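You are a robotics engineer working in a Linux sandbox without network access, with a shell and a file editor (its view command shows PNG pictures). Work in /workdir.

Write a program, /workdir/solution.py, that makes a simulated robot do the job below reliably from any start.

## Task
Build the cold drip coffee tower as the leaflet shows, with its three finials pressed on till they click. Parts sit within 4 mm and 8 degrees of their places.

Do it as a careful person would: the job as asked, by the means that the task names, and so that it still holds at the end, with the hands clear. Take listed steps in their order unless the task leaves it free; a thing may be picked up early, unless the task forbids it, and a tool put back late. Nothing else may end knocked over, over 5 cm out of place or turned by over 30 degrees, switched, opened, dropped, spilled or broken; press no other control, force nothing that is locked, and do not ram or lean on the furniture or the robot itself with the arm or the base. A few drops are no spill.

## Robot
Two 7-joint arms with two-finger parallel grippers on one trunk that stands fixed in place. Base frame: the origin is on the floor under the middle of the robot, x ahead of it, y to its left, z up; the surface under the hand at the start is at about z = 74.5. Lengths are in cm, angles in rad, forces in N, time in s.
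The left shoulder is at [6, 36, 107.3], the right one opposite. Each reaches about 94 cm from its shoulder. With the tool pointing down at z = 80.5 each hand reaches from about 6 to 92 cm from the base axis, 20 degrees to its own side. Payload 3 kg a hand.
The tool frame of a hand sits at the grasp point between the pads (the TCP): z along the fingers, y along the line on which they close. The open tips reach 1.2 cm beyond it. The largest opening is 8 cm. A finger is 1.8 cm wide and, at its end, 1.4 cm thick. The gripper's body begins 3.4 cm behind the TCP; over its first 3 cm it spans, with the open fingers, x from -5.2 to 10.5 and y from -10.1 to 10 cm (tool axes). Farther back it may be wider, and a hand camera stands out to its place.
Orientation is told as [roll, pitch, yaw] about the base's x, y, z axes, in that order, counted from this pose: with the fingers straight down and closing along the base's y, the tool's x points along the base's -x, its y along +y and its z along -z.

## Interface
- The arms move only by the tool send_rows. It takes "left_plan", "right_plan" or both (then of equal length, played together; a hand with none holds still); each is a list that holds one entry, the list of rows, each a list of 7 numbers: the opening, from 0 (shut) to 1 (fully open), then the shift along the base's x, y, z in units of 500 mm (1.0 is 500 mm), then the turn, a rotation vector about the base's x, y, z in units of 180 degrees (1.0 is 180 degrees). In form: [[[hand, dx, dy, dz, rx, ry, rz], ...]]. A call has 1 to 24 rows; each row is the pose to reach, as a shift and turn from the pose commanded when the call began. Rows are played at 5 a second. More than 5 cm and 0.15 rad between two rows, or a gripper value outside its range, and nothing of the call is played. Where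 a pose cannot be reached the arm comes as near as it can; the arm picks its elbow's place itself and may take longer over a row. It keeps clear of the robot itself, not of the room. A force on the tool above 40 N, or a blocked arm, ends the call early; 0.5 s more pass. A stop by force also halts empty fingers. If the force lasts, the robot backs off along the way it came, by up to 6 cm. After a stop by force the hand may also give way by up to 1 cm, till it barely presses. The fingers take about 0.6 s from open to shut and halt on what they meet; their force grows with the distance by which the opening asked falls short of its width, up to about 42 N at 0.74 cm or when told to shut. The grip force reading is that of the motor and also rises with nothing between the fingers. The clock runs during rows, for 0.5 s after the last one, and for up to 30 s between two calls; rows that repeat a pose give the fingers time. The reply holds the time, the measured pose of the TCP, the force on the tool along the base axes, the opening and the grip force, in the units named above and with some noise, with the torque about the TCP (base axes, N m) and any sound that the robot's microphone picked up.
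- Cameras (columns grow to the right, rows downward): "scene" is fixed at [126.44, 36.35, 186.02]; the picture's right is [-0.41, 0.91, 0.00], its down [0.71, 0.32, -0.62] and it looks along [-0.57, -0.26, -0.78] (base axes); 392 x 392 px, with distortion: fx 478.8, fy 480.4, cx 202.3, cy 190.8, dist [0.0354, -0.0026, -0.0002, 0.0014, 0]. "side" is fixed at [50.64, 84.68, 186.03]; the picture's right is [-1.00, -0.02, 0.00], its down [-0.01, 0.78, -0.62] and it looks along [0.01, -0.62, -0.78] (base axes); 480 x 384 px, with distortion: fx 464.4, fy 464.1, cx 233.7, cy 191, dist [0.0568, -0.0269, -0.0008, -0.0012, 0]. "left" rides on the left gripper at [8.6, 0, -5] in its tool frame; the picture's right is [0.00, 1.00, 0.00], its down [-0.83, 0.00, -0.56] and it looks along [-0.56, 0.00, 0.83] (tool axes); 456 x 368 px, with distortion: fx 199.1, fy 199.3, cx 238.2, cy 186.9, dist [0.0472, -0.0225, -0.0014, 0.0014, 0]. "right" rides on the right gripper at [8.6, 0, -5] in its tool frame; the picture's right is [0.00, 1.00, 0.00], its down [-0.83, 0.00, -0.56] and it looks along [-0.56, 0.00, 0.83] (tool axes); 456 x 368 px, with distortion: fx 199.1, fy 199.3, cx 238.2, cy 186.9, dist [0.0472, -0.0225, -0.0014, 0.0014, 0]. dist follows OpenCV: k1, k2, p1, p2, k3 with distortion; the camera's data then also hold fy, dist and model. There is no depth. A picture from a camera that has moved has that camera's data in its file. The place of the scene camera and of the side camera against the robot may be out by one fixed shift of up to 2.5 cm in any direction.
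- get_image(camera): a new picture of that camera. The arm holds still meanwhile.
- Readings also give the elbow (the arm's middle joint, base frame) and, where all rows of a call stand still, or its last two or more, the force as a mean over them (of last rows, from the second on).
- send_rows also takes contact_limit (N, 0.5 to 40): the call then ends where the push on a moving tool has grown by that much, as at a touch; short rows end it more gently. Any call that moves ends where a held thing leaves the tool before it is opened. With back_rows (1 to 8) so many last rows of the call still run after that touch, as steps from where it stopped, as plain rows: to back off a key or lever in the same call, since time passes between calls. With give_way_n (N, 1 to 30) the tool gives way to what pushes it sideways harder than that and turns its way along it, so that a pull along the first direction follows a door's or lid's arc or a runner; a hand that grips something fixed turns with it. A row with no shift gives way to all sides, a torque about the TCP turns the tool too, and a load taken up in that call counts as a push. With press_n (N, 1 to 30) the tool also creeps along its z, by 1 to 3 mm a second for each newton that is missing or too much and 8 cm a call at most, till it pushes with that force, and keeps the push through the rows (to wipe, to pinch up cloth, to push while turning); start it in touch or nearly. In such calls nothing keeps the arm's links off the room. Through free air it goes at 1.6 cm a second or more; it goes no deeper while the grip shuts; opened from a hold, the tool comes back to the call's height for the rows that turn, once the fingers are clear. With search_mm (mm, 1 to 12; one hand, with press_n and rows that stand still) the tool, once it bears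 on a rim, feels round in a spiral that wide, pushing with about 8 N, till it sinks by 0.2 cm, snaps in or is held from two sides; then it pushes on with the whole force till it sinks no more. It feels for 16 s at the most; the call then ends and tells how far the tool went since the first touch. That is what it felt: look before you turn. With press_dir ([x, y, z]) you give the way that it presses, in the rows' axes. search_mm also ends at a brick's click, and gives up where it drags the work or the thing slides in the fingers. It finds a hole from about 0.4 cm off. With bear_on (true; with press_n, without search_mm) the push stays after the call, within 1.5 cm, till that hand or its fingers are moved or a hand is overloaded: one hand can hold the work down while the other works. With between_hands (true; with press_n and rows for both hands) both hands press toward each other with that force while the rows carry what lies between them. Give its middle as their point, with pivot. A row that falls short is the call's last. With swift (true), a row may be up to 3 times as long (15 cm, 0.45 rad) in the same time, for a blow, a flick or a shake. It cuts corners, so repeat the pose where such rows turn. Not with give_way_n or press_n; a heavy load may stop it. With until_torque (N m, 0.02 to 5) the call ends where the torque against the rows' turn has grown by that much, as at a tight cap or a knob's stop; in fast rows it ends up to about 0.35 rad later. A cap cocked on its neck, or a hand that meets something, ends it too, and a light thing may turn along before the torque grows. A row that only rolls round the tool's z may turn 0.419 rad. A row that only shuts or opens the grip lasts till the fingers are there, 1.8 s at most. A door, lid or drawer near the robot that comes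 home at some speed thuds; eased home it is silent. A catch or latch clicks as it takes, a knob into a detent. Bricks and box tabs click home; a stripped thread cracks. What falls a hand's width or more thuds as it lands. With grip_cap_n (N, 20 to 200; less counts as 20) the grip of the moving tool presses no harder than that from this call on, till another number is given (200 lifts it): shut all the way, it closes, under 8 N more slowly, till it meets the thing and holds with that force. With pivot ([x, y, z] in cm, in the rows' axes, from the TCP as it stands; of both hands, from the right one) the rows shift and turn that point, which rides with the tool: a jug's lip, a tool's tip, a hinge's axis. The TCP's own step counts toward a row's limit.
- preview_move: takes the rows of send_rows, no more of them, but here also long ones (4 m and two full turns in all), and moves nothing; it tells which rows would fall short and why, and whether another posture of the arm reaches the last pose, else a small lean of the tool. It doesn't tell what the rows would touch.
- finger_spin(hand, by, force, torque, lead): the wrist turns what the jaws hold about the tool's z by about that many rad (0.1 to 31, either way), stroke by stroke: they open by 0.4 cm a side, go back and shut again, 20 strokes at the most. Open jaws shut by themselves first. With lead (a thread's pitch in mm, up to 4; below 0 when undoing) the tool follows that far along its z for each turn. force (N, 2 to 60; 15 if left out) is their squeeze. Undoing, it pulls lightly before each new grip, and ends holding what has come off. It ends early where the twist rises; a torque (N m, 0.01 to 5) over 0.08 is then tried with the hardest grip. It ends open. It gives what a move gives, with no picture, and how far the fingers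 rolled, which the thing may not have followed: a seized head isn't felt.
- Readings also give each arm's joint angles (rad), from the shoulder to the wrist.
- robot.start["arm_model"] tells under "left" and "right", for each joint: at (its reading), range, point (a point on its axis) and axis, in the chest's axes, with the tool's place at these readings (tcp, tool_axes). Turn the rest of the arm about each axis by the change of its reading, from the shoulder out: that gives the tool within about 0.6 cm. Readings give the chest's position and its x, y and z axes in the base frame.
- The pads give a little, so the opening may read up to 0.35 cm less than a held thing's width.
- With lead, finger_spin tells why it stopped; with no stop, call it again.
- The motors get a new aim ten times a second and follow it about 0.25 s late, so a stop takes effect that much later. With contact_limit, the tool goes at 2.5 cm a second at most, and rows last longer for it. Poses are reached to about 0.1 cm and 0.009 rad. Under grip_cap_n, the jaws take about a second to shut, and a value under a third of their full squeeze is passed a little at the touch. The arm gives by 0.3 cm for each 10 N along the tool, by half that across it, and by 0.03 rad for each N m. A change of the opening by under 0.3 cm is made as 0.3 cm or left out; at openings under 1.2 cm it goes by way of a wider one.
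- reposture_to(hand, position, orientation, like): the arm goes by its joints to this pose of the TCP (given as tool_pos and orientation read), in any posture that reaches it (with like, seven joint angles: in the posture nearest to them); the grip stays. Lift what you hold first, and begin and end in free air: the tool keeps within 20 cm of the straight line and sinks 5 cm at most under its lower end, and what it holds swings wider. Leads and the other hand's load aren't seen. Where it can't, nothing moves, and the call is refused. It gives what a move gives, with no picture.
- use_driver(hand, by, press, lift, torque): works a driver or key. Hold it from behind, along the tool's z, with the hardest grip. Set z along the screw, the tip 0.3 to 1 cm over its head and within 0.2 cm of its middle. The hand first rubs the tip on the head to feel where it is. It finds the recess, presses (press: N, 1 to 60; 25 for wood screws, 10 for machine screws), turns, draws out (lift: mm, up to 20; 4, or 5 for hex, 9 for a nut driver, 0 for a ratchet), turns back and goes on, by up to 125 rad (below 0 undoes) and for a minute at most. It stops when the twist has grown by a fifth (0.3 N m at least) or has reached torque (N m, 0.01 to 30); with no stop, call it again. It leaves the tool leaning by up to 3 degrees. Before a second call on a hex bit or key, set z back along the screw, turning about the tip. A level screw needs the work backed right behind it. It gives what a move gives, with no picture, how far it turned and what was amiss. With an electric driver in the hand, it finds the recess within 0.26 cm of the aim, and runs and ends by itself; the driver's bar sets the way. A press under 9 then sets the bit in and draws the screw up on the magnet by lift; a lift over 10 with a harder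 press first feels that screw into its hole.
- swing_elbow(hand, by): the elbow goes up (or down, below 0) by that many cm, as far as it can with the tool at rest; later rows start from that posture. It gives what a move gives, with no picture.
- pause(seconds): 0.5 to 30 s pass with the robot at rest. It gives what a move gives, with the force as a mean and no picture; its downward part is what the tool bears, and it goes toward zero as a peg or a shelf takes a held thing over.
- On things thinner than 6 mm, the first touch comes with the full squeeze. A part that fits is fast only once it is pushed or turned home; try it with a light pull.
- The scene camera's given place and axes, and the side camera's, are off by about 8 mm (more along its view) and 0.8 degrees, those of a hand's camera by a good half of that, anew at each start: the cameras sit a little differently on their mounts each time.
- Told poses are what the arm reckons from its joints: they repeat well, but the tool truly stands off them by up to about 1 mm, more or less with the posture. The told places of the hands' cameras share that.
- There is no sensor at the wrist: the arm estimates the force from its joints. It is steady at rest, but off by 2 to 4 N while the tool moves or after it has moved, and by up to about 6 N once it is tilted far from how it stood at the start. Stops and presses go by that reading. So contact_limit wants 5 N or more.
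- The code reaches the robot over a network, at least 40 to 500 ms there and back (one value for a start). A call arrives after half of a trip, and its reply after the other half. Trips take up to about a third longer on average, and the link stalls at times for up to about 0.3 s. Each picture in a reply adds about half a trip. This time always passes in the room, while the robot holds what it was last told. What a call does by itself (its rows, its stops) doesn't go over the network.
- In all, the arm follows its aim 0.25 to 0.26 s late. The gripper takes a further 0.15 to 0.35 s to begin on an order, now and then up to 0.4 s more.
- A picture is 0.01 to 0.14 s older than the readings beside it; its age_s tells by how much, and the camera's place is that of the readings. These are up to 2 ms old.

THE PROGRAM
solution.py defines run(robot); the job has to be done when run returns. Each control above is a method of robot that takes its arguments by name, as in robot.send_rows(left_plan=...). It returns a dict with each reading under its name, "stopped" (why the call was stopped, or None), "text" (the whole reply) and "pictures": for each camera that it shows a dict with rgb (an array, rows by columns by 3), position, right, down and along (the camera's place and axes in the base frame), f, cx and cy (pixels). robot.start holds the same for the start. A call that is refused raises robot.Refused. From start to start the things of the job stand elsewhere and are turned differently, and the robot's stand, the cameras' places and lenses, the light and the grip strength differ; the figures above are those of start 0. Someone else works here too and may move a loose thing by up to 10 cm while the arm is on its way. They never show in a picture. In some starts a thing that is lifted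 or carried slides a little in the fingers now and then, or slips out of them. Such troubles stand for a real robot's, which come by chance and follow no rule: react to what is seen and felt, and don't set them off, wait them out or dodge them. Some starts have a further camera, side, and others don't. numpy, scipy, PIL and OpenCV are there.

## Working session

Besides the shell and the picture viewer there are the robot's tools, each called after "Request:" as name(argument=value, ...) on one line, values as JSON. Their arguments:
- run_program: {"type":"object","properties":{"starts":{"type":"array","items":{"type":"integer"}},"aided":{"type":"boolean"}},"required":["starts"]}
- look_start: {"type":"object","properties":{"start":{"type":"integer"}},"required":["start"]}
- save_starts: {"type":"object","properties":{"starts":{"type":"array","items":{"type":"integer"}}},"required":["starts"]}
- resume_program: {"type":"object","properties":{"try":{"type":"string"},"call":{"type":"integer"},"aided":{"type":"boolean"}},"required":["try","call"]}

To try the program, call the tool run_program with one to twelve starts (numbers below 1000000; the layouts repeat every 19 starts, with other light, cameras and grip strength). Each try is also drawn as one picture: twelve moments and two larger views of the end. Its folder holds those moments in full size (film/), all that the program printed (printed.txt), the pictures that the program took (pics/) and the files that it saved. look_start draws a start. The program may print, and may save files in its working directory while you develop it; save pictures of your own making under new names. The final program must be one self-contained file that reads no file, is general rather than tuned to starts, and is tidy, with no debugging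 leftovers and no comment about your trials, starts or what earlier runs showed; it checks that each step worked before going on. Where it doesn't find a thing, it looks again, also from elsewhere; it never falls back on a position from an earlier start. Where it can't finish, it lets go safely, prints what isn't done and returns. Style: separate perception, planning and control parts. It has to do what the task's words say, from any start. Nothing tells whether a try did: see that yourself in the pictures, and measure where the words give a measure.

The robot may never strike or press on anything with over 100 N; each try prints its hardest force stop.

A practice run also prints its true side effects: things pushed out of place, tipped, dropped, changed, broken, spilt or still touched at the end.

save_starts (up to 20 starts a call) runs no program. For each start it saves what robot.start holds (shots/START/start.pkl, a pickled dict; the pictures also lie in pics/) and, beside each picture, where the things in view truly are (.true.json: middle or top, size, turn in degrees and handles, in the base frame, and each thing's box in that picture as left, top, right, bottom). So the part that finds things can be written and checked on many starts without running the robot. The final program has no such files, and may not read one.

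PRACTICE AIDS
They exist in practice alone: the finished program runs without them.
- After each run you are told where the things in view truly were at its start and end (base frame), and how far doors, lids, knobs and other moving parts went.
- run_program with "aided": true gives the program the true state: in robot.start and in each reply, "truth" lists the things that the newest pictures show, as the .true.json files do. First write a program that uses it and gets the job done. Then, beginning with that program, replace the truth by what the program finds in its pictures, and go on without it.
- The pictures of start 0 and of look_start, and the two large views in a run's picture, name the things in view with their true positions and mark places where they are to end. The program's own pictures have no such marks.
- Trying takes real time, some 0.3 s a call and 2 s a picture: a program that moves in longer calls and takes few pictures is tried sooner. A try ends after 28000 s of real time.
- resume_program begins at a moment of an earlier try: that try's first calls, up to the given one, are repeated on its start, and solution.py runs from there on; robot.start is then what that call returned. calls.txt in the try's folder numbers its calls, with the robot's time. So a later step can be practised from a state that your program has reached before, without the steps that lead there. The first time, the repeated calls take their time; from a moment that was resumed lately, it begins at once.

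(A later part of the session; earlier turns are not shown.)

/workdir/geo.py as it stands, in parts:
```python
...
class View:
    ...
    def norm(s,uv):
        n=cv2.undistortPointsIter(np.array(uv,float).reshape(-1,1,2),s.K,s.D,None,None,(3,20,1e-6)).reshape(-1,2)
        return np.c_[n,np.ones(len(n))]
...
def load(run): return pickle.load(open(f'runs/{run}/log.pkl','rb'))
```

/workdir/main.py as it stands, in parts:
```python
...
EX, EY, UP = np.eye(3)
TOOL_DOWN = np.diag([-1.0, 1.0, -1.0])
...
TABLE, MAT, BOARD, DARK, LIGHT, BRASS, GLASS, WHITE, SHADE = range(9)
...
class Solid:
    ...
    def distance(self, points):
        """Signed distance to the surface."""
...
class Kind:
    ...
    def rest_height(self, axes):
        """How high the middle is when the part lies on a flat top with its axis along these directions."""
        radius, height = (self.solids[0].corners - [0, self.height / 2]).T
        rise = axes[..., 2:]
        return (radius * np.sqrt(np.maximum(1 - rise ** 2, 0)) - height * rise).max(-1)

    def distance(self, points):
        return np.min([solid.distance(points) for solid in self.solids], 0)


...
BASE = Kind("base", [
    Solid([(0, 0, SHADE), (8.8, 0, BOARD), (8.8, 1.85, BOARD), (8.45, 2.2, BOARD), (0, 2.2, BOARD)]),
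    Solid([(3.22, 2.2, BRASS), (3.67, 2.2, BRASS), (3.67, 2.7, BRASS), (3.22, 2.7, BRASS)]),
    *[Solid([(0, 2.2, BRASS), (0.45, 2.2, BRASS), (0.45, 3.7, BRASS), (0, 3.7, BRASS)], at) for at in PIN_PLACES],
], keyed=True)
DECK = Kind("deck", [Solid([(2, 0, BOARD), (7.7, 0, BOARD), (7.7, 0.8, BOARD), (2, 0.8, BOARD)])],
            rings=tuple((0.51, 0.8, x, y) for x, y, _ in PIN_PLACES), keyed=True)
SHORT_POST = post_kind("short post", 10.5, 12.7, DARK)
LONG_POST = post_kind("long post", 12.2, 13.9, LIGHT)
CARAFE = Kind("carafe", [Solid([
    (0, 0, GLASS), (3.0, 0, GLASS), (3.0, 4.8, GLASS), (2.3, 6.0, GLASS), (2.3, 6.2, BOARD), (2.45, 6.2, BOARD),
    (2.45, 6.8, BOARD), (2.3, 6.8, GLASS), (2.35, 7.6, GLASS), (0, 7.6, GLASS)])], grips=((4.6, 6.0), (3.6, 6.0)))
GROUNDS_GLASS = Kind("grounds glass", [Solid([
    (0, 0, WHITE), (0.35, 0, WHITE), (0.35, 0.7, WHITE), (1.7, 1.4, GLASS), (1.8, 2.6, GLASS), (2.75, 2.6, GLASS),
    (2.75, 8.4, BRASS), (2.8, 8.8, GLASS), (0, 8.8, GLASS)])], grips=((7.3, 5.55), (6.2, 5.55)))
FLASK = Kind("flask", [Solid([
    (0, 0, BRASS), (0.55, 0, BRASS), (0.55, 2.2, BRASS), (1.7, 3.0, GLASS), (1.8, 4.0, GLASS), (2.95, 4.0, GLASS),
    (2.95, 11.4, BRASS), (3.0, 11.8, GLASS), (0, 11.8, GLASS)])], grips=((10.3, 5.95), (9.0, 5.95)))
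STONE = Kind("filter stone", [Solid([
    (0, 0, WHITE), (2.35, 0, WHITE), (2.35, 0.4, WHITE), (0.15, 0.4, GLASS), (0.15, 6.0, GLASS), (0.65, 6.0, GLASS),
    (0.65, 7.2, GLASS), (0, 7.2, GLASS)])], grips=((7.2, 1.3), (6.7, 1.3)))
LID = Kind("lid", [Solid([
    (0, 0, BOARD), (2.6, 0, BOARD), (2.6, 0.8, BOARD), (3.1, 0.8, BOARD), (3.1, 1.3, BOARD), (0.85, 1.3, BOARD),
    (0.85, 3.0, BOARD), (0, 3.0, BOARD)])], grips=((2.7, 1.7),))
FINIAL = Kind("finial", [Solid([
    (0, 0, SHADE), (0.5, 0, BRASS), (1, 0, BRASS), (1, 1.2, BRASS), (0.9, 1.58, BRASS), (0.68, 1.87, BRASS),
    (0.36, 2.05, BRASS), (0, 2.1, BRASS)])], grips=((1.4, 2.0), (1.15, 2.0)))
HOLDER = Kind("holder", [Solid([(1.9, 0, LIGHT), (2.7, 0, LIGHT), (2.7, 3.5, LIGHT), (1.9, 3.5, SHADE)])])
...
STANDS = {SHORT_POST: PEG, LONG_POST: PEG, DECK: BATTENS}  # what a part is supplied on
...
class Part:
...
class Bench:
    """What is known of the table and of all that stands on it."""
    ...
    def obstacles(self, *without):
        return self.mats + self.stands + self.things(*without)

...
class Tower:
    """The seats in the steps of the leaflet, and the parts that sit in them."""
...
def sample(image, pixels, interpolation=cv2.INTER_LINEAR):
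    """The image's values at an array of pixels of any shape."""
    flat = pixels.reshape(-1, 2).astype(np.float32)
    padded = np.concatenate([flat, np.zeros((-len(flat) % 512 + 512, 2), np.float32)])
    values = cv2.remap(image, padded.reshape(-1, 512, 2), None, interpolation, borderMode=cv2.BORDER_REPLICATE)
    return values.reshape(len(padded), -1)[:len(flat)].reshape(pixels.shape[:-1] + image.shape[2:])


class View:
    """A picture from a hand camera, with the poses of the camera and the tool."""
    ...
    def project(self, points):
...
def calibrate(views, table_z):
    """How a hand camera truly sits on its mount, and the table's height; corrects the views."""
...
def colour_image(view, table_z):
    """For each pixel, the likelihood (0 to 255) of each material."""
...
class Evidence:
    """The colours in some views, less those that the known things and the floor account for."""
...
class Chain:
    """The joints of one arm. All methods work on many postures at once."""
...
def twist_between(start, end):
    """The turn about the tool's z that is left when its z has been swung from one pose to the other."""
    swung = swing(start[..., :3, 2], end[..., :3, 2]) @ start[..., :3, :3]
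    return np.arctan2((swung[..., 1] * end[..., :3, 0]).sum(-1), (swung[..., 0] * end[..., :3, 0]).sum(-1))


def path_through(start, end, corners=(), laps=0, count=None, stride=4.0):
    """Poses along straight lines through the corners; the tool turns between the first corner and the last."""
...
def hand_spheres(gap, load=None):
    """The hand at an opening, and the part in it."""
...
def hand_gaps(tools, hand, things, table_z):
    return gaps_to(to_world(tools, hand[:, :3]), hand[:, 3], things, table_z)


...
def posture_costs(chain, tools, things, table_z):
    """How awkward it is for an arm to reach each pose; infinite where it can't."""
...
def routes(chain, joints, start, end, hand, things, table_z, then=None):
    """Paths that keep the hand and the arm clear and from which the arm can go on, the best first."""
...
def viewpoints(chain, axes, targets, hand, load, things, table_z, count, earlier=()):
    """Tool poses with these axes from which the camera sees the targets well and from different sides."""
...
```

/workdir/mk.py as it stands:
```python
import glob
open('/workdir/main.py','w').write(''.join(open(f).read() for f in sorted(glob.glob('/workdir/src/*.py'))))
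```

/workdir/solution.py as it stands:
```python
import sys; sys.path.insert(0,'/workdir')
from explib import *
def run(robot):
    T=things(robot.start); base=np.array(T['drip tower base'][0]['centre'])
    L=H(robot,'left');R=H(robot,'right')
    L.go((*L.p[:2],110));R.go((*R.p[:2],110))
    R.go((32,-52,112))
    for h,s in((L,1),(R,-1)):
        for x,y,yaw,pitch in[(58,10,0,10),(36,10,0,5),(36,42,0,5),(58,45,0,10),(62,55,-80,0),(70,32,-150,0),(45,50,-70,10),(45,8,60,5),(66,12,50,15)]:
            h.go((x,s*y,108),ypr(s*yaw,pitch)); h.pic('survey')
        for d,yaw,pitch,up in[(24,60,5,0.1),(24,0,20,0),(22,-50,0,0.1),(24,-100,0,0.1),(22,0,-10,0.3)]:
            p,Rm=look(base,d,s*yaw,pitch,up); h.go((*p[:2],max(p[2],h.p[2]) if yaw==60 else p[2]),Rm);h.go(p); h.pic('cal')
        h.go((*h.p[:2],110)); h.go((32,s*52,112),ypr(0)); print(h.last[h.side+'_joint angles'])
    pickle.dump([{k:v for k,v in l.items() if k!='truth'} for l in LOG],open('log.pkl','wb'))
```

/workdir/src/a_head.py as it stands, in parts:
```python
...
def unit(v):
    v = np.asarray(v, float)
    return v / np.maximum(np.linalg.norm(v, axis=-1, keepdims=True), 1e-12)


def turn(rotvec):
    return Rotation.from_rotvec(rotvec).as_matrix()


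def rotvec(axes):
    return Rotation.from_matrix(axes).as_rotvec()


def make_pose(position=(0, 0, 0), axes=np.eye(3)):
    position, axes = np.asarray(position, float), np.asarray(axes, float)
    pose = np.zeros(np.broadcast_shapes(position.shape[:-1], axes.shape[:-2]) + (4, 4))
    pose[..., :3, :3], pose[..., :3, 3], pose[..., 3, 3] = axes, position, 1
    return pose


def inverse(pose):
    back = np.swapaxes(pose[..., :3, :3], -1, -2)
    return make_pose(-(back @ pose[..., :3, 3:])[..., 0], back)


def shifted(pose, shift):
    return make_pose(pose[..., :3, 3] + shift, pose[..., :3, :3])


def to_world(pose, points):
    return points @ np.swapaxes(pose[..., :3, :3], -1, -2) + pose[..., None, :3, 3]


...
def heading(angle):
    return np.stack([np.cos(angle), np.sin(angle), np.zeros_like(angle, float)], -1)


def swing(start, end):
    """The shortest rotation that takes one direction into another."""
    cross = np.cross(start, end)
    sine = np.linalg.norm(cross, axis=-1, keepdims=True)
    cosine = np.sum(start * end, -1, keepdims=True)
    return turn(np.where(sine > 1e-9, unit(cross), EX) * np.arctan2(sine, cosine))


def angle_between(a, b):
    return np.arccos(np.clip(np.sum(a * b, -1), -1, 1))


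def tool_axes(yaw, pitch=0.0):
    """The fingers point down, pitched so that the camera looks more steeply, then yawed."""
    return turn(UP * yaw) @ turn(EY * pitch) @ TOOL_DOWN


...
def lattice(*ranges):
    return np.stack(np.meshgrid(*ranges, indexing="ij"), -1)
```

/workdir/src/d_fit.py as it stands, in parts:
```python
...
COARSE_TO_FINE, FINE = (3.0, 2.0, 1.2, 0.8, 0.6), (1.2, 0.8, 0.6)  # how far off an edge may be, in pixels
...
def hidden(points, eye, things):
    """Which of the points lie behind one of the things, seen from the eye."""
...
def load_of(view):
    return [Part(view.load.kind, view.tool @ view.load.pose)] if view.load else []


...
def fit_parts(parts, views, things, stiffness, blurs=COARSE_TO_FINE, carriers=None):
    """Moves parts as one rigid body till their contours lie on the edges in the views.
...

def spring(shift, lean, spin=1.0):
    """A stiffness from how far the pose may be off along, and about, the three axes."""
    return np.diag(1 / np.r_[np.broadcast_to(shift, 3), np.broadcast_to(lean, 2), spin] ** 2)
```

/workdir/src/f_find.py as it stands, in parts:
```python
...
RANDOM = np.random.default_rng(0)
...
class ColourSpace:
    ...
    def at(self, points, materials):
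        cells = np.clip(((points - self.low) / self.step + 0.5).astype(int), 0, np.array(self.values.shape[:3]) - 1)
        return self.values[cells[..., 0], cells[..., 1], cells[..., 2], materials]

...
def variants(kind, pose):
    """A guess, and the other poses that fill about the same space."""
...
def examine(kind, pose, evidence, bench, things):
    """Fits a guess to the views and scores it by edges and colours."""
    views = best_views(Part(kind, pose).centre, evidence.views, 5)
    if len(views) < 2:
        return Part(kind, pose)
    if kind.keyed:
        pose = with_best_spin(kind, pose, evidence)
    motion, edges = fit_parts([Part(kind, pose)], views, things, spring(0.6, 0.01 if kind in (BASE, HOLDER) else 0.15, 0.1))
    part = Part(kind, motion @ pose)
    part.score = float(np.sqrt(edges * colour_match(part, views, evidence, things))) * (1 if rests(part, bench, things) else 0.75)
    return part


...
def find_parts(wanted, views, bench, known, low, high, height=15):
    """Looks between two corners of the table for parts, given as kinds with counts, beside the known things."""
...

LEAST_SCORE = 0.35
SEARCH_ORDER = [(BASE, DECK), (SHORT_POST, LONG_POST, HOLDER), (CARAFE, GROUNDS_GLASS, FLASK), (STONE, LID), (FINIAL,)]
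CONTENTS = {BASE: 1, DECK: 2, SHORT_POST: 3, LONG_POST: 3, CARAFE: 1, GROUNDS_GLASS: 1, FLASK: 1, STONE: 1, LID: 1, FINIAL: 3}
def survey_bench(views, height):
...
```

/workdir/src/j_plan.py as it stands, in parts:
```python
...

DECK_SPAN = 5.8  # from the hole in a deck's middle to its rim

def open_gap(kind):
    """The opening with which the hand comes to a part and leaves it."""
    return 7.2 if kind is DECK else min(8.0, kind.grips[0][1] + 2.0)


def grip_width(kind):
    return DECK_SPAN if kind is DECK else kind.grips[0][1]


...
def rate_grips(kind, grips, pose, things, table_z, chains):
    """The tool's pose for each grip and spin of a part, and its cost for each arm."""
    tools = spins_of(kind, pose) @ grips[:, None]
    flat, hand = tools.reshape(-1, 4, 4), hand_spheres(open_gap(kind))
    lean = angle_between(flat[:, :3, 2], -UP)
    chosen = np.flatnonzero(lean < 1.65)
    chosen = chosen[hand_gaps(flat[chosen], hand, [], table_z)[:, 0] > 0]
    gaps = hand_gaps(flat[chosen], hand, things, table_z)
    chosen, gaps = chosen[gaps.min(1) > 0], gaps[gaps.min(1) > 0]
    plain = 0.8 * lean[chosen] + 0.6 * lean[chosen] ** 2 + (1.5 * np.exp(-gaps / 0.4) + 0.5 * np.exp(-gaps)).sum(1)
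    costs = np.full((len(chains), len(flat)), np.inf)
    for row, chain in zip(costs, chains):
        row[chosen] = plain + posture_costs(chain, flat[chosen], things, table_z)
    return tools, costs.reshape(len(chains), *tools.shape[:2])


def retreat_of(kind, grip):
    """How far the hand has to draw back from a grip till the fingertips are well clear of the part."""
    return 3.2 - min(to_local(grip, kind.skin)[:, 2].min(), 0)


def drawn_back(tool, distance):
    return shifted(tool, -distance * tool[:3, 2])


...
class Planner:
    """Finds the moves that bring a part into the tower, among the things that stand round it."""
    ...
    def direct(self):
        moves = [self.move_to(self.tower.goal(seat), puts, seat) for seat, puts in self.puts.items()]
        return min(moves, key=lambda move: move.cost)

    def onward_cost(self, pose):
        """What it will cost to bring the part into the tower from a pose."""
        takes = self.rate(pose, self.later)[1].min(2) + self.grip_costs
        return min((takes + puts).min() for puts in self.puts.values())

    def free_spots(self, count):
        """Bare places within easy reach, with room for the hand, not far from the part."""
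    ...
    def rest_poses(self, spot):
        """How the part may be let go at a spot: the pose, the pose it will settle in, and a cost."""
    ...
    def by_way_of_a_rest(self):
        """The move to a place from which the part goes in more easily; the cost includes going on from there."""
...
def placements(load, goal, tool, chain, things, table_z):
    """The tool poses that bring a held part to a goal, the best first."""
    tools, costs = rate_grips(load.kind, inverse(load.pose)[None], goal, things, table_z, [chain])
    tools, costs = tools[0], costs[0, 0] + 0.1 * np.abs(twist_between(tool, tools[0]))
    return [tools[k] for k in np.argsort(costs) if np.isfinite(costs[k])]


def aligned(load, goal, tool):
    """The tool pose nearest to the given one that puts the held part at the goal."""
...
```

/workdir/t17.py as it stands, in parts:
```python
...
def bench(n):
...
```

```bash
cd /workdir && python - <<'E'
p='src/d_fit.py'; s=open(p).read()
i=s.index('def spring')
s=s[:i]+'''def spring(shifts, turns, lever=(0, 0, 0)):
    """A stiffness from how far a pose may be off along and about the three axes, at a lever from the middle."""
    carry = np.eye(6)
    carry[:3, 3:] = np.cross(lever, np.eye(3))
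    return carry.T @ np.diag(1 / np.r_[np.broadcast_to(shifts, 3), np.broadcast_to(turns, 3)] ** 2) @ carry


'''
open(p,'w').write(s)
p='src/f_find.py'; s=open(p).read()
s=s.replace('''    motion, edges = fit_parts([Part(kind, pose)], views, things, spring(0.6, 0.01 if kind in (BASE, HOLDER) else 0.15, 0.1))
''','''    lean = 0.01 if kind in (BASE, HOLDER) else 0.15
    motion, edges = fit_parts([Part(kind, pose)], views, things, spring(0.6, [lean, lean, 0.15]))
''')
open(p,'w').write(s)
p='src/j_plan.py'; s=open(p).read()
s=s.replace('''    gaps = hand_gaps(flat[chosen], hand, things, table_z)
    chosen, gaps = chosen[gaps.min(1) > 0], gaps[gaps.min(1) > 0]
''','''    gaps = hand_gaps(flat[chosen], hand, things, table_z)
    chosen, gaps = chosen[gaps.min(1) > 0], gaps[gaps.min(1) > 0]
    gaps = np.minimum(gaps, hand_gaps(shifted(flat[chosen], LIFT * UP), hand, things, table_z))
    chosen, gaps = chosen[gaps.min(1) > 0], gaps[gaps.min(1) > 0]
''')
s=s.replace("DECK_SPAN = 5.8","LIFT = 4.0  # how far a part is raised straight up from where it was\nDECK_SPAN = 5.8")
open(p,'w').write(s)
E
cat > src/g_track.py <<'E'
# ---- Following known parts -------------------------------------------------------------

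def levelled(part, views, bench, things):
    """A part that stands or lies nearly flat does so exactly; fits what is then left free."""
    kind, axis = part.kind, part.axis
    flat = max((UP, unit(axis * [1, 1, 0])), key=lambda other: other @ axis)
    if angle_between(flat, axis) > max(0.05, 0.3 / kind.reach):
        return part
    axes, centre = swing(axis, flat) @ part.pose[:3, :3], part.centre
    height = bench.floor(centre) + kind.rest_height(flat)
    on_floor = abs(centre[2] - height) < 0.45
    pose = make_pose(np.r_[centre[:2], height if on_floor else centre[2]] - axes @ kind.middle, axes)
    stiffness = spring([0.3, 0.3, 1e-3 if on_floor else 0.3], [1e-4, 1e-4, 0.05])
    return Part(kind, fit_parts([Part(kind, pose)], views, things, stiffness)[0] @ pose, part.score)


def find_again(part, views, bench):
    """The part as close views show it near where it was taken to be, or None."""
    kind, things = part.kind, bench.things(part)
    evidence = Evidence(views, bench, things)
    best = examine(kind, part.pose, evidence, bench, things)
    if kind is FINIAL or best.score < SURE_SCORE:
        candidates = [examine(kind, pose, evidence, bench, things) for pose in variants(kind, best.pose)]
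        if max(other.score for other in candidates + [best]) < SURE_SCORE:
            reach = kind.reach + 11
            candidates += find_parts({kind: 1}, views, bench, things, part.centre[:2] - reach, part.centre[:2] + reach)
        best = max(candidates + [best], key=lambda other: other.score)
    return levelled(best, views, bench, things) if best.score > LEAST_SCORE else None


def is_gone(part, views, bench):
    """Whether the views show bare table or mat where the part should be."""
    kind, bare = part.kind, []
    chosen = np.flatnonzero(kind.colours < SHADE)[::max(1, len(kind.skin) // 120)]
    points, normals = to_world(part.pose, kind.skin[chosen]), kind.normals[chosen] @ part.pose[:3, :3].T
    for view in views:
        pixels = view.project(points)
        shows = view.shows(pixels) & ((unit(view.eye - points) * normals).sum(1) > 0.5)
        shows &= np.linalg.norm(view.eye - points, axis=1) < 45
        shows[shows] = ~hidden(points[shows], view.eye, bench.things() + load_of(view))
        bare.append(sample(colour_image(view, bench.height), pixels[shows])[:, [TABLE, MAT]].sum(1) / 255)
    bare = np.concatenate(bare)
    return len(bare) > len(chosen) / 3 and bare.mean() > 0.6


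def squared_up(load):
    """Closing jaws bring a part's axis into the plane midway between them."""
    if load.kind is DECK:
        origin = load.pose[:3, 3] * [0.5, 1, 1]
        return Part(DECK, make_pose(origin, swing(load.axis, unit(load.axis * [1, 0, 1])) @ load.pose[:3, :3]))
    held_at = -load.pose[:3, 3] @ load.axis
    axes = swing(load.axis, unit(load.axis * [1, 0, 1])) @ load.pose[:3, :3]
    return Part(load.kind, make_pose((load.pose[:3, 3] + held_at * load.axis) * [1, 0, 1] - held_at * axes[:, 2], axes))


def fit_load(load, views, things):
    """How a part sits in the hand."""
    if load.kind is DECK:
        stiffness = spring([0.15, 0.15, 0.1], [0.01, 0.02, 0.03], -load.centre)
    else:
        stiffness = spring([0.05, 0.02, 0.05], [0.003, 0.01, 0.003], -load.centre)
    motion, share = fit_parts([load], views, things, stiffness, carriers=[view.tool for view in views])
    return Part(load.kind, motion @ load.pose, share)


def fit_tower(tower, seat, views, bench):
    """Corrects the tower as a whole, then the parts that will guide the next one. Gives how well it fits."""
    parts = tower.parts()
    stiffness = spring([0.5, 0.5, 0.1], [1e-4, 1e-4, 0.03])
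    motion, share = fit_parts(parts, views, bench.things(*parts), stiffness)
    for part in parts:
        part.pose = motion @ part.pose
    for guide in [other.part for other in seat.supports if other.part and other is not tower.foot]:
        stiffness = spring([0.04, 0.04, 0.01], 1e-4)
        guide.pose = fit_parts([guide], views, bench.things(guide), stiffness, FINE)[0] @ guide.pose
    return share


def guide_points(tower, seat):
    """Points on what the next part has to meet, to aim the camera at."""
    ring = heading(np.arange(12) * np.pi / 6)
    bottom = tower.goal(seat)[:3, 3]
    if seat.kind is DECK:
        return np.concatenate([guide.part.pose[:3, 3] + guide.kind.height * UP + 0.3 * ring[::3] for guide in seat.supports])
    radius = min(seat.kind.radius, 3.0)
    return np.r_[bottom + seat.entry * UP + 0.5 * radius * ring[::2], bottom + seat.entry * UP + radius * ring]


E
python - <<'E'
p='/workdir/src/f_find.py'; s=open(p).read()
s=s.replace("LEAST_SCORE = 0.35\n","LEAST_SCORE, SURE_SCORE = 0.35, 0.55\n")
open(p,'w').write(s)
E
cat > src/k_arm.py <<'E'
# ======================================================================================
# Control
# ======================================================================================

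class Mishap(Exception):
    """Something went otherwise than planned; the step may be tried again."""


class Arm:
    """One arm with its gripper and its camera."""

    WIDEST = 8.0

    def __init__(self, robot, side):
        self.robot, self.side, self.sign = robot, side, 1 if side == "left" else -1
        chest = make_pose(robot.start["chest position"], np.transpose(robot.start["chest axes"]))
        self.chain = Chain(robot.start["arm_model"][side], chest)
        self.mount = np.eye(4)  # how the camera sits against its told place
        self.offset = np.zeros(3)  # from the tool's reading to its place as the camera's data give it
        self.opening, self.load, self.snaps = 1.0, None, 0
        self.read(robot.start)

    def read(self, reply):
        axes = Rotation.from_euler("xyz", reply[f"{self.side}_orientation"]).as_matrix() @ TOOL_DOWN
        self.pose = make_pose(reply[f"{self.side}_tool_pos"] + self.offset, axes)
        self.joints = np.array(reply[f"{self.side}_joint angles"])
        self.force = np.array(reply[f"{self.side}_force"])
        self.gap = reply[f"{self.side}_finger_gap"]
        self.snaps += any(line.startswith("heard") and ("snap" in line or "click" in line)
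                          for line in reply["text"].splitlines())
        return reply["stopped"]

    def rows(self, path, origin):
        shifts, turns = path[:, :3, 3] - origin[:3, 3], rotvec(path[:, :3, :3] @ origin[:3, :3].T)
        return np.c_[np.full(len(path), self.opening), shifts / 50, turns / np.pi]

    def send(self, rows, **options):
        """Plays rows and tells why they were stopped, if they were."""
        stopped = self.read(self.robot.send_rows(**{f"{self.side}_plan": [np.asarray(rows).tolist()]}, **options))
        if self.load and self.opening == 0 and self.gap < grip_width(self.load.kind) - 0.7:
            raise Mishap(f"the {self.load.kind.name} slipped out of the {self.side} hand")
        return stopped

    def stand(self, count=1, **options):
        return self.send([[self.opening, 0, 0, 0, 0, 0, 0]] * count, **options)

    def play(self, path, **options):
        origin = self.pose
        while len(path):
            rows = self.rows(path[:23], origin)
            steps = np.pi * np.linalg.norm(np.diff(rows[:, 4:], axis=0), axis=1)
            count = 1 + int(np.argmax(np.r_[steps > 0.148, True]))
            stopped = self.send(np.r_[rows[:count], rows[count - 1:count]], **options)
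            if stopped:
                return stopped
            origin, path = path[count - 1], path[count:]
        return None

    def go(self, pose, stride=4.0, **options):
        """Goes straight to a pose, by the stride in each row."""
        return self.play(path_through(self.pose, pose, stride=stride), **options)

    def is_at(self, pose, within=0.5):
        return np.linalg.norm(self.pose[:3, 3] - pose[:3, 3]) < within \
            and np.linalg.norm(rotvec(self.pose[:3, :3] @ pose[:3, :3].T)) < within / 10

    def can_follow(self, path):
        few = path[np.unique(np.linspace(0, len(path) - 1, 24).round().astype(int))]
        reply = self.robot.preview_move(**{f"{self.side}_plan": [self.rows(few, self.pose).tolist()]})
        return "fall short" not in reply["text"]

    def set_gap(self, gap):
        if self.opening != gap / self.WIDEST:
            self.opening = gap / self.WIDEST
            self.stand()

    def reposture(self, pose):
        """Goes to a pose by the joints, into an easy posture."""
        orientation = Rotation.from_matrix(pose[:3, :3] @ TOOL_DOWN).as_euler("xyz")
        like = self.chain.reach(pose[None])[0][0]
        self.read(self.robot.reposture_to(hand=self.side, position=pose[:3, 3].tolist(),
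                                          orientation=orientation.tolist(), like=like.tolist()))

    def look(self):
        picture = self.robot.get_image(camera=self.side)["pictures"][self.side]
        view = View(picture, self.mount, self.gap, self.load)
        self.offset = self.offset + view.tool[:3, 3] - self.pose[:3, 3]
        self.pose = view.tool
        return view


E
cat > src/l_build.py <<'E'
NOMINAL_TABLE = 74.5
TOUCH = 6.0  # the push at which a feeling move ends
SURVEY_HEIGHT = 33.5
SURVEY_POSES = [(58, 10, 0, 10), (36, 10, 0, 5), (36, 42, 0, 5), (58, 45, 0, 10), (62, 55, -80, 0),
                (70, 32, -150, 0), (45, 50, -70, 10), (45, 8, 60, 5), (66, 12, 50, 15)]  # x, y, yaw, pitch of the left hand


class Builder:
    """Takes the leaflet's steps one by one, and keeps track of where everything is."""

    def __init__(self, robot):
        self.robot = robot
        self.arms = [Arm(robot, "left"), Arm(robot, "right")]
        self.bench, self.tower, self.active = Bench(NOMINAL_TABLE), None, None
        self.last_seen = []  # parts that have gone missing, where they were

    # ---- Getting about ---------------------------------------------------------------

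    def travel(self, arm, end, then=None):
        """Goes to a pose by a clear path, such that the arm can go on straight to another."""
        hand = hand_spheres(arm.gap, arm.load)
        paths = routes(arm.chain, arm.joints, arm.pose, end, hand, self.bench.obstacles(), self.bench.height, then)
        for path in itertools.islice(paths, 5):
            if arm.can_follow(path if then is None else np.r_[path, [then]]):
                stopped = arm.play(path)
                if stopped or not arm.is_at(end):
                    raise Mishap(f"the {arm.side} arm was held up: {stopped}")
                return True
        return False

    def park(self, arm):
        pose = make_pose([32, 52 * arm.sign, self.bench.height + 37.5], TOOL_DOWN)
        if not arm.is_at(pose) and not self.travel(arm, pose):
            arm.go(shifted(arm.pose, max(0, self.bench.height + 48 - arm.pose[2, 3]) * UP))
            arm.reposture(shifted(pose, 10 * UP))
            arm.go(pose)
        if np.abs(arm.joints - arm.chain.reach(pose[None])[0][0]).max() > 0.6:
            arm.reposture(pose)

    def use(self, arm):
        """Only one arm works at a time; the other waits at its side."""
        if self.active is not arm:
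            self.park(self.arms[arm is self.arms[0]])
            self.active = arm
        return arm

    def arm_for(self, point):
        return self.use(self.active if self.active and abs(point[1]) < 8 else self.arms[int(point[1] < 0)])

    # ---- Looking ---------------------------------------------------------------------

    def look_at(self, arm, targets, count, choices=(), earlier=()):
        """Pictures of some points from several sides, with the first of the tool's axes that will do."""
        hand, views = hand_spheres(arm.gap, arm.load), []
        for axes in [*choices] if arm.load else [*choices, *[tool_axes(yaw) for yaw in (0, 1.2, -1.2, 2.2, -2.2)]]:
            tools = viewpoints(arm.chain, axes, targets, hand, arm.load, self.bench.obstacles(), self.bench.height,
                               count - len(views), [view.eye for view in [*earlier, *views]])
            views += [arm.look() for tool in tools[::-1] if self.travel(arm, tool)]
            if len(views) == count:
                break
        return views

    def sweep(self, arm, shift=0 * UP):
        """Pictures of the arm's half of the table from above."""
        views = []
        self.use(arm).set_gap(arm.WIDEST)
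        for x, y, yaw, pitch in SURVEY_POSES:
            pose = make_pose([x, y * arm.sign, self.bench.height + SURVEY_HEIGHT] + shift,
                             tool_axes(np.radians(yaw) * arm.sign, np.radians(pitch)))
            poses = shifted(pose, np.outer([0, 6, 12], UP))
            clear = hand_gaps(poses, hand_spheres(arm.gap), self.bench.obstacles(), self.bench.height).min(1) > 2.5
            if clear.any() and self.travel(arm, poses[clear][0]):
                views.append(arm.look())
        return views

    def survey(self):
        """Finds how the cameras sit, and what is on the table."""
        for arm in self.arms:
            arm.go(shifted(arm.pose, max(0, NOMINAL_TABLE + SURVEY_HEIGHT - arm.pose[2, 3]) * UP))
        views, heights = [], []
        for arm in self.arms:
            own = self.sweep(arm)
            arm.mount, height = calibrate(own, NOMINAL_TABLE)
            views += own
            heights.append(height)
        self.bench = survey_bench(views, float(np.mean(heights)))

    def known(self, kind):
        return [part for part in self.bench.parts if part.kind is kind]

    def loose(self, kind=None):
        return [part for part in self.bench.parts if kind in (None, part.kind) and part not in self.tower.parts()]

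    def lose(self, part):
        if part in self.bench.parts:
            self.bench.parts.remove(part)
        self.last_seen.append(part)

    def search_near(self, part):
        """Looks round the place where a part was last seen."""
        kind, centre = part.kind, np.r_[part.centre[:2], self.bench.height + 3]
        arm = self.arm_for(centre)
        around = lattice(*[np.linspace(-13, 13, 5)] * 2, [0]).reshape(-1, 3)
        views = self.look_at(arm, centre + around, 4)
        reach = kind.reach + 18
        found = find_parts({kind: 1}, views, self.bench, self.bench.things(), centre[:2] - reach, centre[:2] + reach)
        self.bench.parts += found

    def search_table(self):
        """Looks over the whole table for the parts that are missing, from other places than before."""
        shift = np.r_[RANDOM.uniform(-5, 5, 2), 0]
        views = [view for arm in self.arms for view in self.sweep(arm, shift)]
        for part in self.loose() if self.tower else []:
            if is_gone(part, views, self.bench):
                self.bench.parts.remove(part)
        wanted = {kind: count - len(self.known(kind)) for kind, count in CONTENTS.items()}
        low, high = self.bench.outline.min(0), self.bench.outline.max(0)
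        self.bench.parts += find_parts(wanted, views, self.bench, self.bench.things(), low, high)

    def catch_up(self):
        """Looks for the parts that have gone missing, so that the hands keep clear of them."""
        while self.last_seen:
            self.search_near(self.last_seen.pop())

    def inspect(self, arm, part, choices=()):
        """Takes close pictures of a part, and corrects its pose."""
        skin = to_world(part.pose, part.kind.skin[::1 + len(part.kind.skin) // 40])
        views = self.look_at(arm, skin, 2 if part.kind in (SHORT_POST, LONG_POST, DECK) else 3, choices)
        if len(views) < 2:
            raise Mishap(f"the {arm.side} hand gets no view of the {part.kind.name}")
        found = find_again(part, views, self.bench)
        if found is None:
            self.lose(part)
            raise Mishap(f"the {part.kind.name} is not where it was")
        part.pose, part.score = found.pose, found.score
        gone = [other for other in (self.loose() if self.tower else []) if is_gone(other, views, self.bench)]
        for other in gone:
            self.lose(other)
        if gone:
            raise Mishap(f"the {gone[0].kind.name} has been moved")
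        return views

    # ---- Picking and placing ---------------------------------------------------------

    def planner(self, part, seats, coming=()):
        favour = [0 if arm is self.active else 0.7 for arm in self.arms]
        return Planner(part, seats, self.tower, self.bench, [arm.chain for arm in self.arms], favour, coming)

    def confirm(self, part, views):
        """Checks that the newest view shows the part where the others did, and refines its pose."""
        things = self.bench.things(part)
        motion, share = fit_parts([part], views[-1:], things, spring([0.3, 0.3, 0.02], 0.01))
        drift = np.linalg.norm(to_world(motion, part.centre[None])[0] - part.centre)
        if drift > 0.4 or share < 0.25 or is_gone(part, views[-1:], self.bench):
            raise Mishap(f"the {part.kind.name} has shifted")
        motion, _ = fit_parts([part], views, things, spring(0.2, 0.05), FINE)
        part.pose = levelled(Part(part.kind, motion @ part.pose), views, self.bench, things).pose

    def pick(self, arm, part, take, views):
        kind, grip = part.kind, inverse(part.pose) @ take
        retreat = retreat_of(kind, grip)
        arm.set_gap(open_gap(kind))
        if not self.travel(arm, drawn_back(take, retreat), take):
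            raise Mishap(f"the {arm.side} arm finds no way to the {kind.name}")
        try:
            views = [*views, arm.look()]
            self.confirm(part, views)
            take = part.pose @ grip
            if not arm.is_at(drawn_back(take, retreat), 0.15):
                arm.go(drawn_back(take, retreat))
            arm.go(take, 0.45, contact_limit=TOUCH + 1)
            if not arm.is_at(take, 0.3):
                raise Mishap(f"the fingers met something at the {kind.name}")
            views.append(arm.look())
            self.confirm(part, views)
            arm.set_gap(0)
            if abs(arm.gap - grip_width(kind) + 0.1) > 0.45:
                raise Mishap(f"the fingers closed to {arm.gap} cm on the {kind.name}")
        except Mishap:
            arm.set_gap(open_gap(kind))
            arm.go(drawn_back(take, retreat), 1.5)
            raise
        arm.load = squared_up(Part(kind, inverse(views[-1].tool) @ part.pose))
        self.bench.parts.remove(part)
        self.leave_stand(part)
        arm.go(shifted(arm.pose, LIFT * UP), 1.0)

    def leave_stand(self, part):
        """Posts come on pegs and decks on battens, which stay behind."""
        floor = self.bench.floor(part.centre)
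        if part.kind in STANDS and part.axis[2] > 0.99 and floor > self.bench.height:
            self.bench.stands.append(Part(STANDS[part.kind], make_pose(np.r_[part.centre[:2], floor])))

    def carry(self, arm, goal, above, targets=None):
        """Brings the load over its goal, with pictures of the targets on the way. Gives the pictures."""
        tools = placements(arm.load, goal, arm.pose, arm.chain, self.bench.obstacles(), self.bench.height)
        for tool in tools[:6]:
            if self.travel(arm, shifted(tool, above * UP), tool):
                views = [arm.look()]
                if targets is not None:
                    views += self.look_at(arm, targets, 2, [tool[:3, :3]], views)
                    if not self.travel(arm, shifted(tool, above * UP), tool):
                        continue
                return views
        raise Mishap(f"the {arm.side} arm finds no way to carry the {arm.load.kind.name}")

    def lower(self, arm, goal, entry):
        """Lets the load down on its goal till it bears. Gives how far above the goal it has stopped."""
        target = aligned(arm.load, goal, arm.pose)
        arm.go(shifted(target, (entry + 0.7) * UP), 1.0)
        for _ in range(2):
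            arm.look()
            if arm.is_at(shifted(target, (entry + 0.7) * UP), 0.03):
                break
            arm.go(shifted(target, (entry + 0.7) * UP))
        return self.sink(arm, target)

    def sink(self, arm, target):
        arm.go(shifted(arm.pose, (target[2, 3] - 0.6 - arm.pose[2, 3]) * UP), 0.22, contact_limit=TOUCH)
        return arm.pose[2, 3] - target[2, 3]

    def insert(self, arm, seat):
        """Sets the load into its seat, and feels for the way in if it bears on a rim."""
        for _ in range(3):
            views = self.carry(arm, self.tower.goal(seat), seat.entry + 2.5, guide_points(self.tower, seat))
            self.follow_tower(seat, views)
            arm.load = fit_load(arm.load, views, self.bench.things())
            goal = self.tower.goal(seat)
            left = self.lower(arm, goal, seat.entry)
            for _ in range(2):
                if left > 0.3:
                    target = shifted(arm.pose, -left * UP)
                    arm.stand(5, press_n=9, search_mm=4, press_dir=[0, 0, -1])
                    arm.go(shifted(arm.pose, 0.3 * UP))
                    left = self.sink(arm, target)
            if abs(left) <= 0.35:
                return
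            arm.go(shifted(arm.pose, (seat.entry + 2.5 - left) * UP), 1.0)
        raise Mishap(f"the {seat.kind.name} does not go in")

    def follow_tower(self, seat, views):
        fit_tower(self.tower, seat, views, self.bench)

    def release(self, arm):
        """Opens the hand and draws it back. Gives the part where it was let go."""
        part = Part(arm.load.kind, arm.pose @ arm.load.pose)
        retreat = retreat_of(part.kind, inverse(arm.load.pose))
        arm.load = None
        arm.set_gap(open_gap(part.kind))
        self.bench.parts.append(part)
        arm.go(drawn_back(arm.pose, retreat), 1.0)
        return part

    def check_seat(self, arm, part, seat):
        """Makes sure from pictures that a part that was let go sits in its seat."""
        views = [arm.look()]
        skin = to_world(part.pose, part.kind.skin[::1 + len(part.kind.skin) // 40])
        views += self.look_at(arm, skin, 1, [arm.pose[:3, :3]], views)
        goal, things = self.tower.goal(seat), self.bench.things(part)
        start = Part(part.kind, shifted(part.pose, (goal[2, 3] - part.pose[2, 3]) * UP))
        motion, share = fit_parts([start], views, things, spring([0.2, 0.2, 0.1], 0.03))
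        part.pose = motion @ start.pose
        ideal = Part(part.kind, goal)
        if share < 0.25 or np.linalg.norm(part.centre - ideal.centre) > 0.4 or angle_between(part.axis, UP) > 0.12:
            raise Mishap(f"the {part.kind.name} does not sit in its place")
        part.pose = shifted(goal, (part.centre - ideal.centre) * [1, 1, 0])
        seat.part = part

    def put_by(self, arm, goal):
        """Sets the load down on the table."""
        views = self.carry(arm, goal, LIFT)
        arm.load = fit_load(arm.load, views, self.bench.things())
        self.lower(arm, goal, 0.5)
        return self.release(arm)

    def shift(self, part, seats, coming=()):
        """Makes one move with a part: into a seat, or to a place from which it will go in better."""
        rough = self.planner(part, seats, coming).direct()
        if np.isfinite(rough.cost):
            arm, choices = self.use(self.arms[rough.arm]), [swing(rough.take[:3, 2], -UP) @ rough.take[:3, :3]]
        else:
            arm, choices = self.arm_for(part.centre), []
        views = self.inspect(arm, part, choices)
        planner = self.planner(part, seats, coming)
        move = planner.by_way_of_a_rest() if coming else planner.best()
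        if not np.isfinite(move.cost):
            raise Mishap(f"no grip was found for the {part.kind.name}")
        if self.arms[move.arm] is not arm:
            arm = self.use(self.arms[move.arm])
            grip = inverse(part.pose) @ move.take
            before = part.pose
            views = self.inspect(arm, part)
            move.take = aligned(Part(part.kind, inverse(grip)), part.pose, before @ grip)
        self.pick(arm, part, move.take, views)
        if move.seat:
            self.insert(arm, move.seat)
            self.check_seat(arm, self.release(arm), move.seat)
        else:
            self.put_by(arm, move.goal)

    def press(self, seat):
        """Presses a finial home with the shut fingertips."""
        top = seat.part.pose[:3, 3] + (FINIAL.height + 1.2) * UP
        arm = self.use(self.active)
        arm.set_gap(0)
        axes = swing(arm.pose[:3, 2], -UP) @ arm.pose[:3, :3]
        tools = make_pose(top, turn(np.outer(np.arange(12) * np.pi / 6, UP)) @ axes)
        costs = posture_costs(arm.chain, tools, self.bench.obstacles(), self.bench.height)
        costs += 0.2 * np.abs(twist_between(arm.pose, tools))
        if not any(self.travel(arm, shifted(tool, 2.5 * UP), tool) for tool in tools[np.argsort(costs)[:4]]):
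            raise Mishap("the arm finds no way to press a finial")
        snaps = arm.snaps
        arm.look()
        self.sink(arm, make_pose(top))
        arm.stand(10, press_n=30)
        for _ in range(6):
            if arm.snaps == snaps and arm.go(shifted(arm.pose, -0.15 * UP), 0.05):
                break
        seat.pressed = arm.snaps > snaps
        arm.go(shifted(arm.pose, 4.5 * UP), 1.0)
        if not seat.pressed:
            raise Mishap("a finial did not click")

    # ---- The job ---------------------------------------------------------------------

    def recover(self):
        """After a mishap, brings the hands into a state from which a step can begin anew."""
        for arm in self.arms:
            if arm.load and arm.gap < grip_width(arm.load.kind) - 0.7:
                self.lose(Part(arm.load.kind, arm.pose @ arm.load.pose))
                arm.load = None
            if arm.load:
                part = Part(arm.load.kind, arm.pose @ arm.load.pose)
                planner = self.planner(part, [])
                if not any(self.try_put_by(arm, pose) for spot in planner.free_spots(3)
                           for pose, _, _ in planner.rest_poses(spot)):
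                    raise Mishap(f"no place was found to put down the {part.kind.name}")

    def try_put_by(self, arm, goal):
        if not placements(arm.load, goal, arm.pose, arm.chain, self.bench.obstacles(), self.bench.height):
            return False
        self.put_by(arm, goal)
        return True

    def persist(self, done, action, tries):
        """Repeats an action till its aim is reached."""
        for _ in range(tries):
            if done():
                break
            try:
                self.recover()
                self.catch_up()
                action()
            except (Mishap, self.robot.Refused) as mishap:
                print(f"Trying again: {mishap}")
        return done()

    def find_base(self):
        if not self.known(BASE):
            return self.search_table()
        base = self.known(BASE)[0]
        self.inspect(self.arm_for(base.centre), base)
        self.tower = Tower(base)

    def make_room(self):
        """Moves parts away from the base where the tower would later keep the hands from them."""
        for number, step in enumerate(self.tower.steps):
            coming = [Part(seat.kind, self.tower.goal(seat)) for seat in itertools.chain(*self.tower.steps[:number])]
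            for part in self.loose(step[0].kind):
                if coming and self.tower.distance(part.centre) < 22:
                    self.persist(lambda: part not in self.bench.parts or part in self.checked,
                                 lambda: self.clear_away(part, step, coming), 4)

    def clear_away(self, part, step, coming):
        if part.kind is FINIAL:
            self.inspect(self.arm_for(part.centre), part)
        planner = self.planner(part, step, coming)
        if planner.onward_cost(part.pose) > planner.FAIR_COST + 2 and np.isfinite(planner.by_way_of_a_rest().cost):
            self.shift(part, step, coming)
        self.checked.append(part)

    def advance(self, step):
        """Does the next thing towards finishing a step."""
        kind, free = step[0].kind, [seat for seat in step if not seat.part]
        unpressed = [seat for seat in step if seat.part and kind is FINIAL and not seat.pressed]
        if unpressed:
            self.press(unpressed[0])
        elif self.loose(kind):
            here = self.active.pose[:3, 3]
            self.shift(min(self.loose(kind), key=lambda part: 100 * round(part.axis[2]) + np.linalg.norm(part.centre - here)), free)
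        else:
            self.search_table()

    @staticmethod
    def finished(step):
        return all(seat.part and (seat.pressed or seat.kind is not FINIAL) for seat in step)

    def build(self):
        self.survey()
        if not self.persist(lambda: self.tower, self.find_base, 5):
            return
        if any(len(self.known(kind)) < count for kind, count in CONTENTS.items()):
            self.search_table()
        self.checked = []
        self.make_room()
        for step in self.tower.steps:
            if not self.persist(lambda: self.finished(step), lambda: self.advance(step), 6 + 4 * len(step)):
                return

    def leave(self):
        """Puts down what is still held, takes the hands away and tells what isn't done."""
        self.persist(lambda: not any(arm.load for arm in self.arms), lambda: None, 2)
        for arm in sorted(self.arms, key=lambda arm: arm is not self.active):
            self.park(arm)
        undone = [step[0].kind.name for step in self.tower.steps if not self.finished(step)] if self.tower else ["all"]
        print(f"Not done: {', '.join(undone)}." if undone else "The tower is built.")


def run(robot):
    builder = Builder(robot)
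    try:
        builder.build()
    except (Mishap, robot.Refused) as mishap:
        print(f"Giving up: {mishap}")
    builder.leave()
E
python mk.py && python -c "import main" && python - <<'E'
import json,glob
print(open(glob.glob('/workdir/shots/3/pics/*left.true.json')[0]).read()[:900])
E
head -20 runs/007_start4/calls.txt | cut -c1-200
```

```text
{"time_s": 0.0, "things": [{"name": "drip tower base", "centre": [58.9, -1.2, 76.3], "size": [17.6, 17.6, 3.7], "yaw": -77.0, "tilt": 0, "foot_top_z": [74.5, 78.2], "box": [174, 163, 253, 229]}, {"name": "drip carafe", "centre": [60.8, 13.9, 79.0], "size": [6.0, 6.0, 7.6], "yaw": 69.0, "tilt": 17, "foot_top_z": [74.2, 83.7], "box": [268, 194, 297, 235]}, {"name": "short tower post", "centre": [68.0, 27.0, 81.8], "size": [2.0, 2.0, 12.7], "yaw": -90.0, "tilt": 0, "foot_top_z": [75.5, 88.2], "box": [324, 224, 352, 261]}, {"name": "long tower post", "centre": [68.2, -17.7, 82.4], "size": [2.0, 2.0, 13.9], "yaw": -89.0, "tilt": 0, "foot_top_z": [75.5, 89.4], "box": [124, 226, 155, 273]}, {"name": "short tower post", "centre": [68.0, 22.5, 81.8], "size": [2.0, 2.0, 12.7], "yaw": -90.0, "tilt": 0, "foot_top_z": [75.5, 88.2], "box": [306, 224, 326, 251]}, {"name": "long tower post", "centre": [
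1 1.5 s send_rows
2 2.6 s send_rows
3 4.5 s send_rows
4 6.4 s send_rows
5 6.7 s get_image
6 8.6 s send_rows
7 10.5 s send_rows
8 10.8 s get_image
9 13.2 s send_rows
10 14.9 s send_rows
11 15.1 s get_image
12 17.5 s send_rows
13 17.8 s get_image
14 19.4 s send_rows
15 21.3 s send_rows
16 21.6 s get_image
17 23.3 s send_rows
18 25.6 s send_rows
19 27.4 s send_rows
20 27.6 s get_image
```

```bash
cd /workdir && ls runs/007_start4/pics | head -12 && cat > devtail.py <<'E'


# DEV ----------------------------------------------------------------------------------
import time as _t, pickle as _p, traceback as _tb, builtins as _b
np.set_printoptions(precision=2, suppress=True, linewidth=200)
_N={'drip tower base':BASE,'drip carafe':CARAFE,'short tower post':SHORT_POST,'long tower post':LONG_POST,'tower deck':DECK,'grounds glass':GROUNDS_GLASS,'filter stone':STONE,'water flask':FLASK,'flask lid':LID,'finial':FINIAL}
_KN={v:k for k,v in list(globals().items()) if isinstance(v,Kind)}
_S=dict(truth=[],n=0,t=0,log=[],calls=0,f=None,b=None)
def _w(*a):
    print(f"{_S['t']:.0f}s c{_S['calls']} p{_S['n']}",*a,file=_S['f'],flush=True)
def _pk(p): return p and (_KN[p.kind],p.pose.copy(),p.score)
def _err(p):
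    T=[t for t in _S['truth'] if _N.get(t['name']) is p.kind]
    if not T: return f'{p.centre} t{np.degrees(np.arccos(np.clip(p.axis[2],-1,1))):.0f} s{p.score:.2f} notruth'
    t=min(T,key=lambda t:np.linalg.norm(p.centre-t['centre']))
    s=f"{p.centre} err{p.centre-t['centre']} t{np.degrees(np.arccos(np.clip(p.axis[2],-1,1))):.1f}/{t['tilt']} s{p.score:.2f}"
    if p.kind.keyed: s+=f" dyaw{(np.degrees(np.arctan2(p.pose[1,0],p.pose[0,0]))-t['yaw']-90+60)%120-60:.1f}"
    return s
class _R:
    def __init__(s,r): s.r=r; s.start=r.start; s.Refused=r.Refused
    def __getattr__(s,k):
        def f(**kw):
            try: o=getattr(s.r,k)(**kw)
            except s.Refused as e: _w('REFUSED',k,e); raise
            _S['calls']+=1; _S['t']=o.get('time_s',_S['t'])
            if k=='get_image':
                t=o.get('truth') or []; _S['truth']=t['things'] if isinstance(t,dict) else t
                _S['pic']={a:b for a,b in o['pictures'][kw['camera']].items() if a!='rgb'}
            ex=[x for x in o['text'].split('\n') if x and not x.startswith(('left_','right_','chest','time_s','left joints','right joints','stopped','every row'))] if k!='get_image' else []
            if o['stopped'] or ex:
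                side='left' if 'left_plan' in kw else 'right'
                _w('   ',k,(o['stopped'] or '')[:90],str(ex)[:230],o.get(side+'_tool_pos'),o.get(side+'_force'),o.get(side+'_finger_gap'))
            if k=='reposture_to': _w('REPOSTURE',kw['hand'])
            return o
        return f
def _hook(c,name,after=None,before=None):
    o=getattr(c,name) if isinstance(c,type) else c[name]
    def f(*a,**k):
        if before: before(*a,**k)
        r=o(*a,**k)
        if after: after(r,*a,**k)
        return r
    if isinstance(c,type): setattr(c,name,f)
    else: c[name]=f
def _look(v,arm):
    v.n=_S['n']; _S['n']+=1
    _S['log'].append(dict(ev='view',n=v.n,side=arm.side,pic=_S['pic'],mount=arm.mount,gap=arm.gap,load=_pk(arm.load),truth=_S['truth'],joints=arm.joints,call=_S['calls']))
def _ev(ev,views=(),**k):
    B=_S['b']; bench=B.bench
    _S['log'].append(dict(ev=ev,views=[v.n for v in views],parts=[_pk(p) for p in bench.parts],fix=[_pk(p) if isinstance(p,Part) else (p.pose,p.section,p.half_width) for p in bench.fixtures],
        mats=[(p.pose,p.section,p.half_width) for p in bench.mats],outline=bench.outline,height=bench.height,bare=bench.bare if ev=='survey' else None,
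        seats=[bench.parts.index(s.part) if s.part in bench.parts else None for s in B.tower.seats] if B.tower else None,**k))
def _held(arm): return Part(arm.load.kind,arm.pose@arm.load.pose,arm.load.score)
_hook(Arm,'look',_look)
_hook(Builder,'__init__',lambda r,b,robot:_S.update(b=b))
_hook(Builder,'survey',lambda r,b:(_ev('survey'),_w('survey',b.bench.height,[(p.kind.name[:5],round(p.score,2)) for p in b.bench.parts+b.bench.fixtures if isinstance(p,Part)])))
_hook(globals(),'find_again',before=lambda p,v,bench:_ev('inspect',v,part=bench.parts.index(p)),after=lambda r,p,v,bench:_w('inspect',p.kind.name,len(v),_err(r) if r else 'NONE','moved %.1f'%np.linalg.norm(r.centre-p.centre) if r else ''))
_hook(Builder,'confirm',before=lambda b,p,v:_ev('confirm',v,part=b.bench.parts.index(p)),after=lambda r,b,p,v:_w('  confirm',_err(p)))
_hook(Builder,'pick',before=lambda b,arm,p,take,v:_w('PICK',p.kind.name,arm.side,'lean %.0f'%np.degrees(angle_between(take[:3,2],-UP)),'slant %.0f'%np.degrees(angle_between(take[:3,2],-p.axis))),after=lambda r,b,arm,*a:_w('  gap',arm.gap,'q',arm.joints))
_hook(Builder,'follow_tower',before=lambda b,seat,v:_ev('tower',v,seat=b.tower.seats.index(seat)),after=lambda r,b,seat,v:_w('  tower',[_err(s.part) for s in seat.supports][:1]))
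_hook(globals(),'fit_load',before=lambda l,v,th:_ev('load',v,load=_pk(l)),after=lambda r,l,v,th:_w('  load',r.pose[:3,3]-l.pose[:3,3],np.degrees(rotvec(r.pose[:3,:3]@l.pose[:3,:3].T)),'s%.2f'%r.score))
_hook(Builder,'sink',before=lambda b,arm,t:arm.load and _w('  over',_err(_held(arm)),'lean %.0f'%np.degrees(angle_between(arm.pose[:3,2],-UP))),after=lambda r,b,arm,t:_w('  left %.2f'%r))
_hook(Builder,'check_seat',after=lambda r,b,arm,p,s:_w('SEATED',p.kind.name,_err(p),'cpu %.0f'%_t.process_time()))
_hook(Builder,'put_by',after=lambda r,b,arm,g:_w('PUTBY',r.kind.name,r.centre,r.axis))
_hook(Builder,'search_near',after=lambda r,b,p:_w('search_near',p.kind.name,[_err(q) for q in b.known(p.kind)]))
_hook(Builder,'search_table',after=lambda r,b:(_ev('search'),_w('search_table',{k.name:len(b.known(k)) for k in CONTENTS if len(b.known(k))<CONTENTS[k]})))
_hook(Builder,'travel',after=lambda r,b,arm,end,then=None:r or _w('NOWAY',arm.side,arm.pose[:3,3],end[:3,3],end[:3,2],arm.joints))
_hook(Mishap,'__init__',lambda r,s,msg:_w('MISHAP',msg))
_run=run
def run(robot):
    _S['f']=open('dev.txt','w')
    try: _run(_R(robot))
    except Exception: _w(_tb.format_exc()); print(_tb.format_exc()[-600:])
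    _w('END cpu %.0f'%_t.process_time()); _p.dump(_S['log'],open('log.pkl','wb'))
E
cat > mk.py <<'E'
import glob,sys
s=''.join(open(f).read() for f in sorted(glob.glob('/workdir/src/*.py')))
open('/workdir/main.py','w').write(s)
if 'dev' in sys.argv: open('/workdir/solution.py','w').write(s+open('/workdir/devtail.py').read())
if 'final' in sys.argv: open('/workdir/solution.py','w').write(s)
E
python mk.py dev && python -c "import solution"
```

```text
000_left.json
000_left.png
000_right.json
000_right.png
000_scene.json
000_scene.png
000_side.json
000_side.png
006_left.json
006_left.png
009_left.json
009_left.png
```

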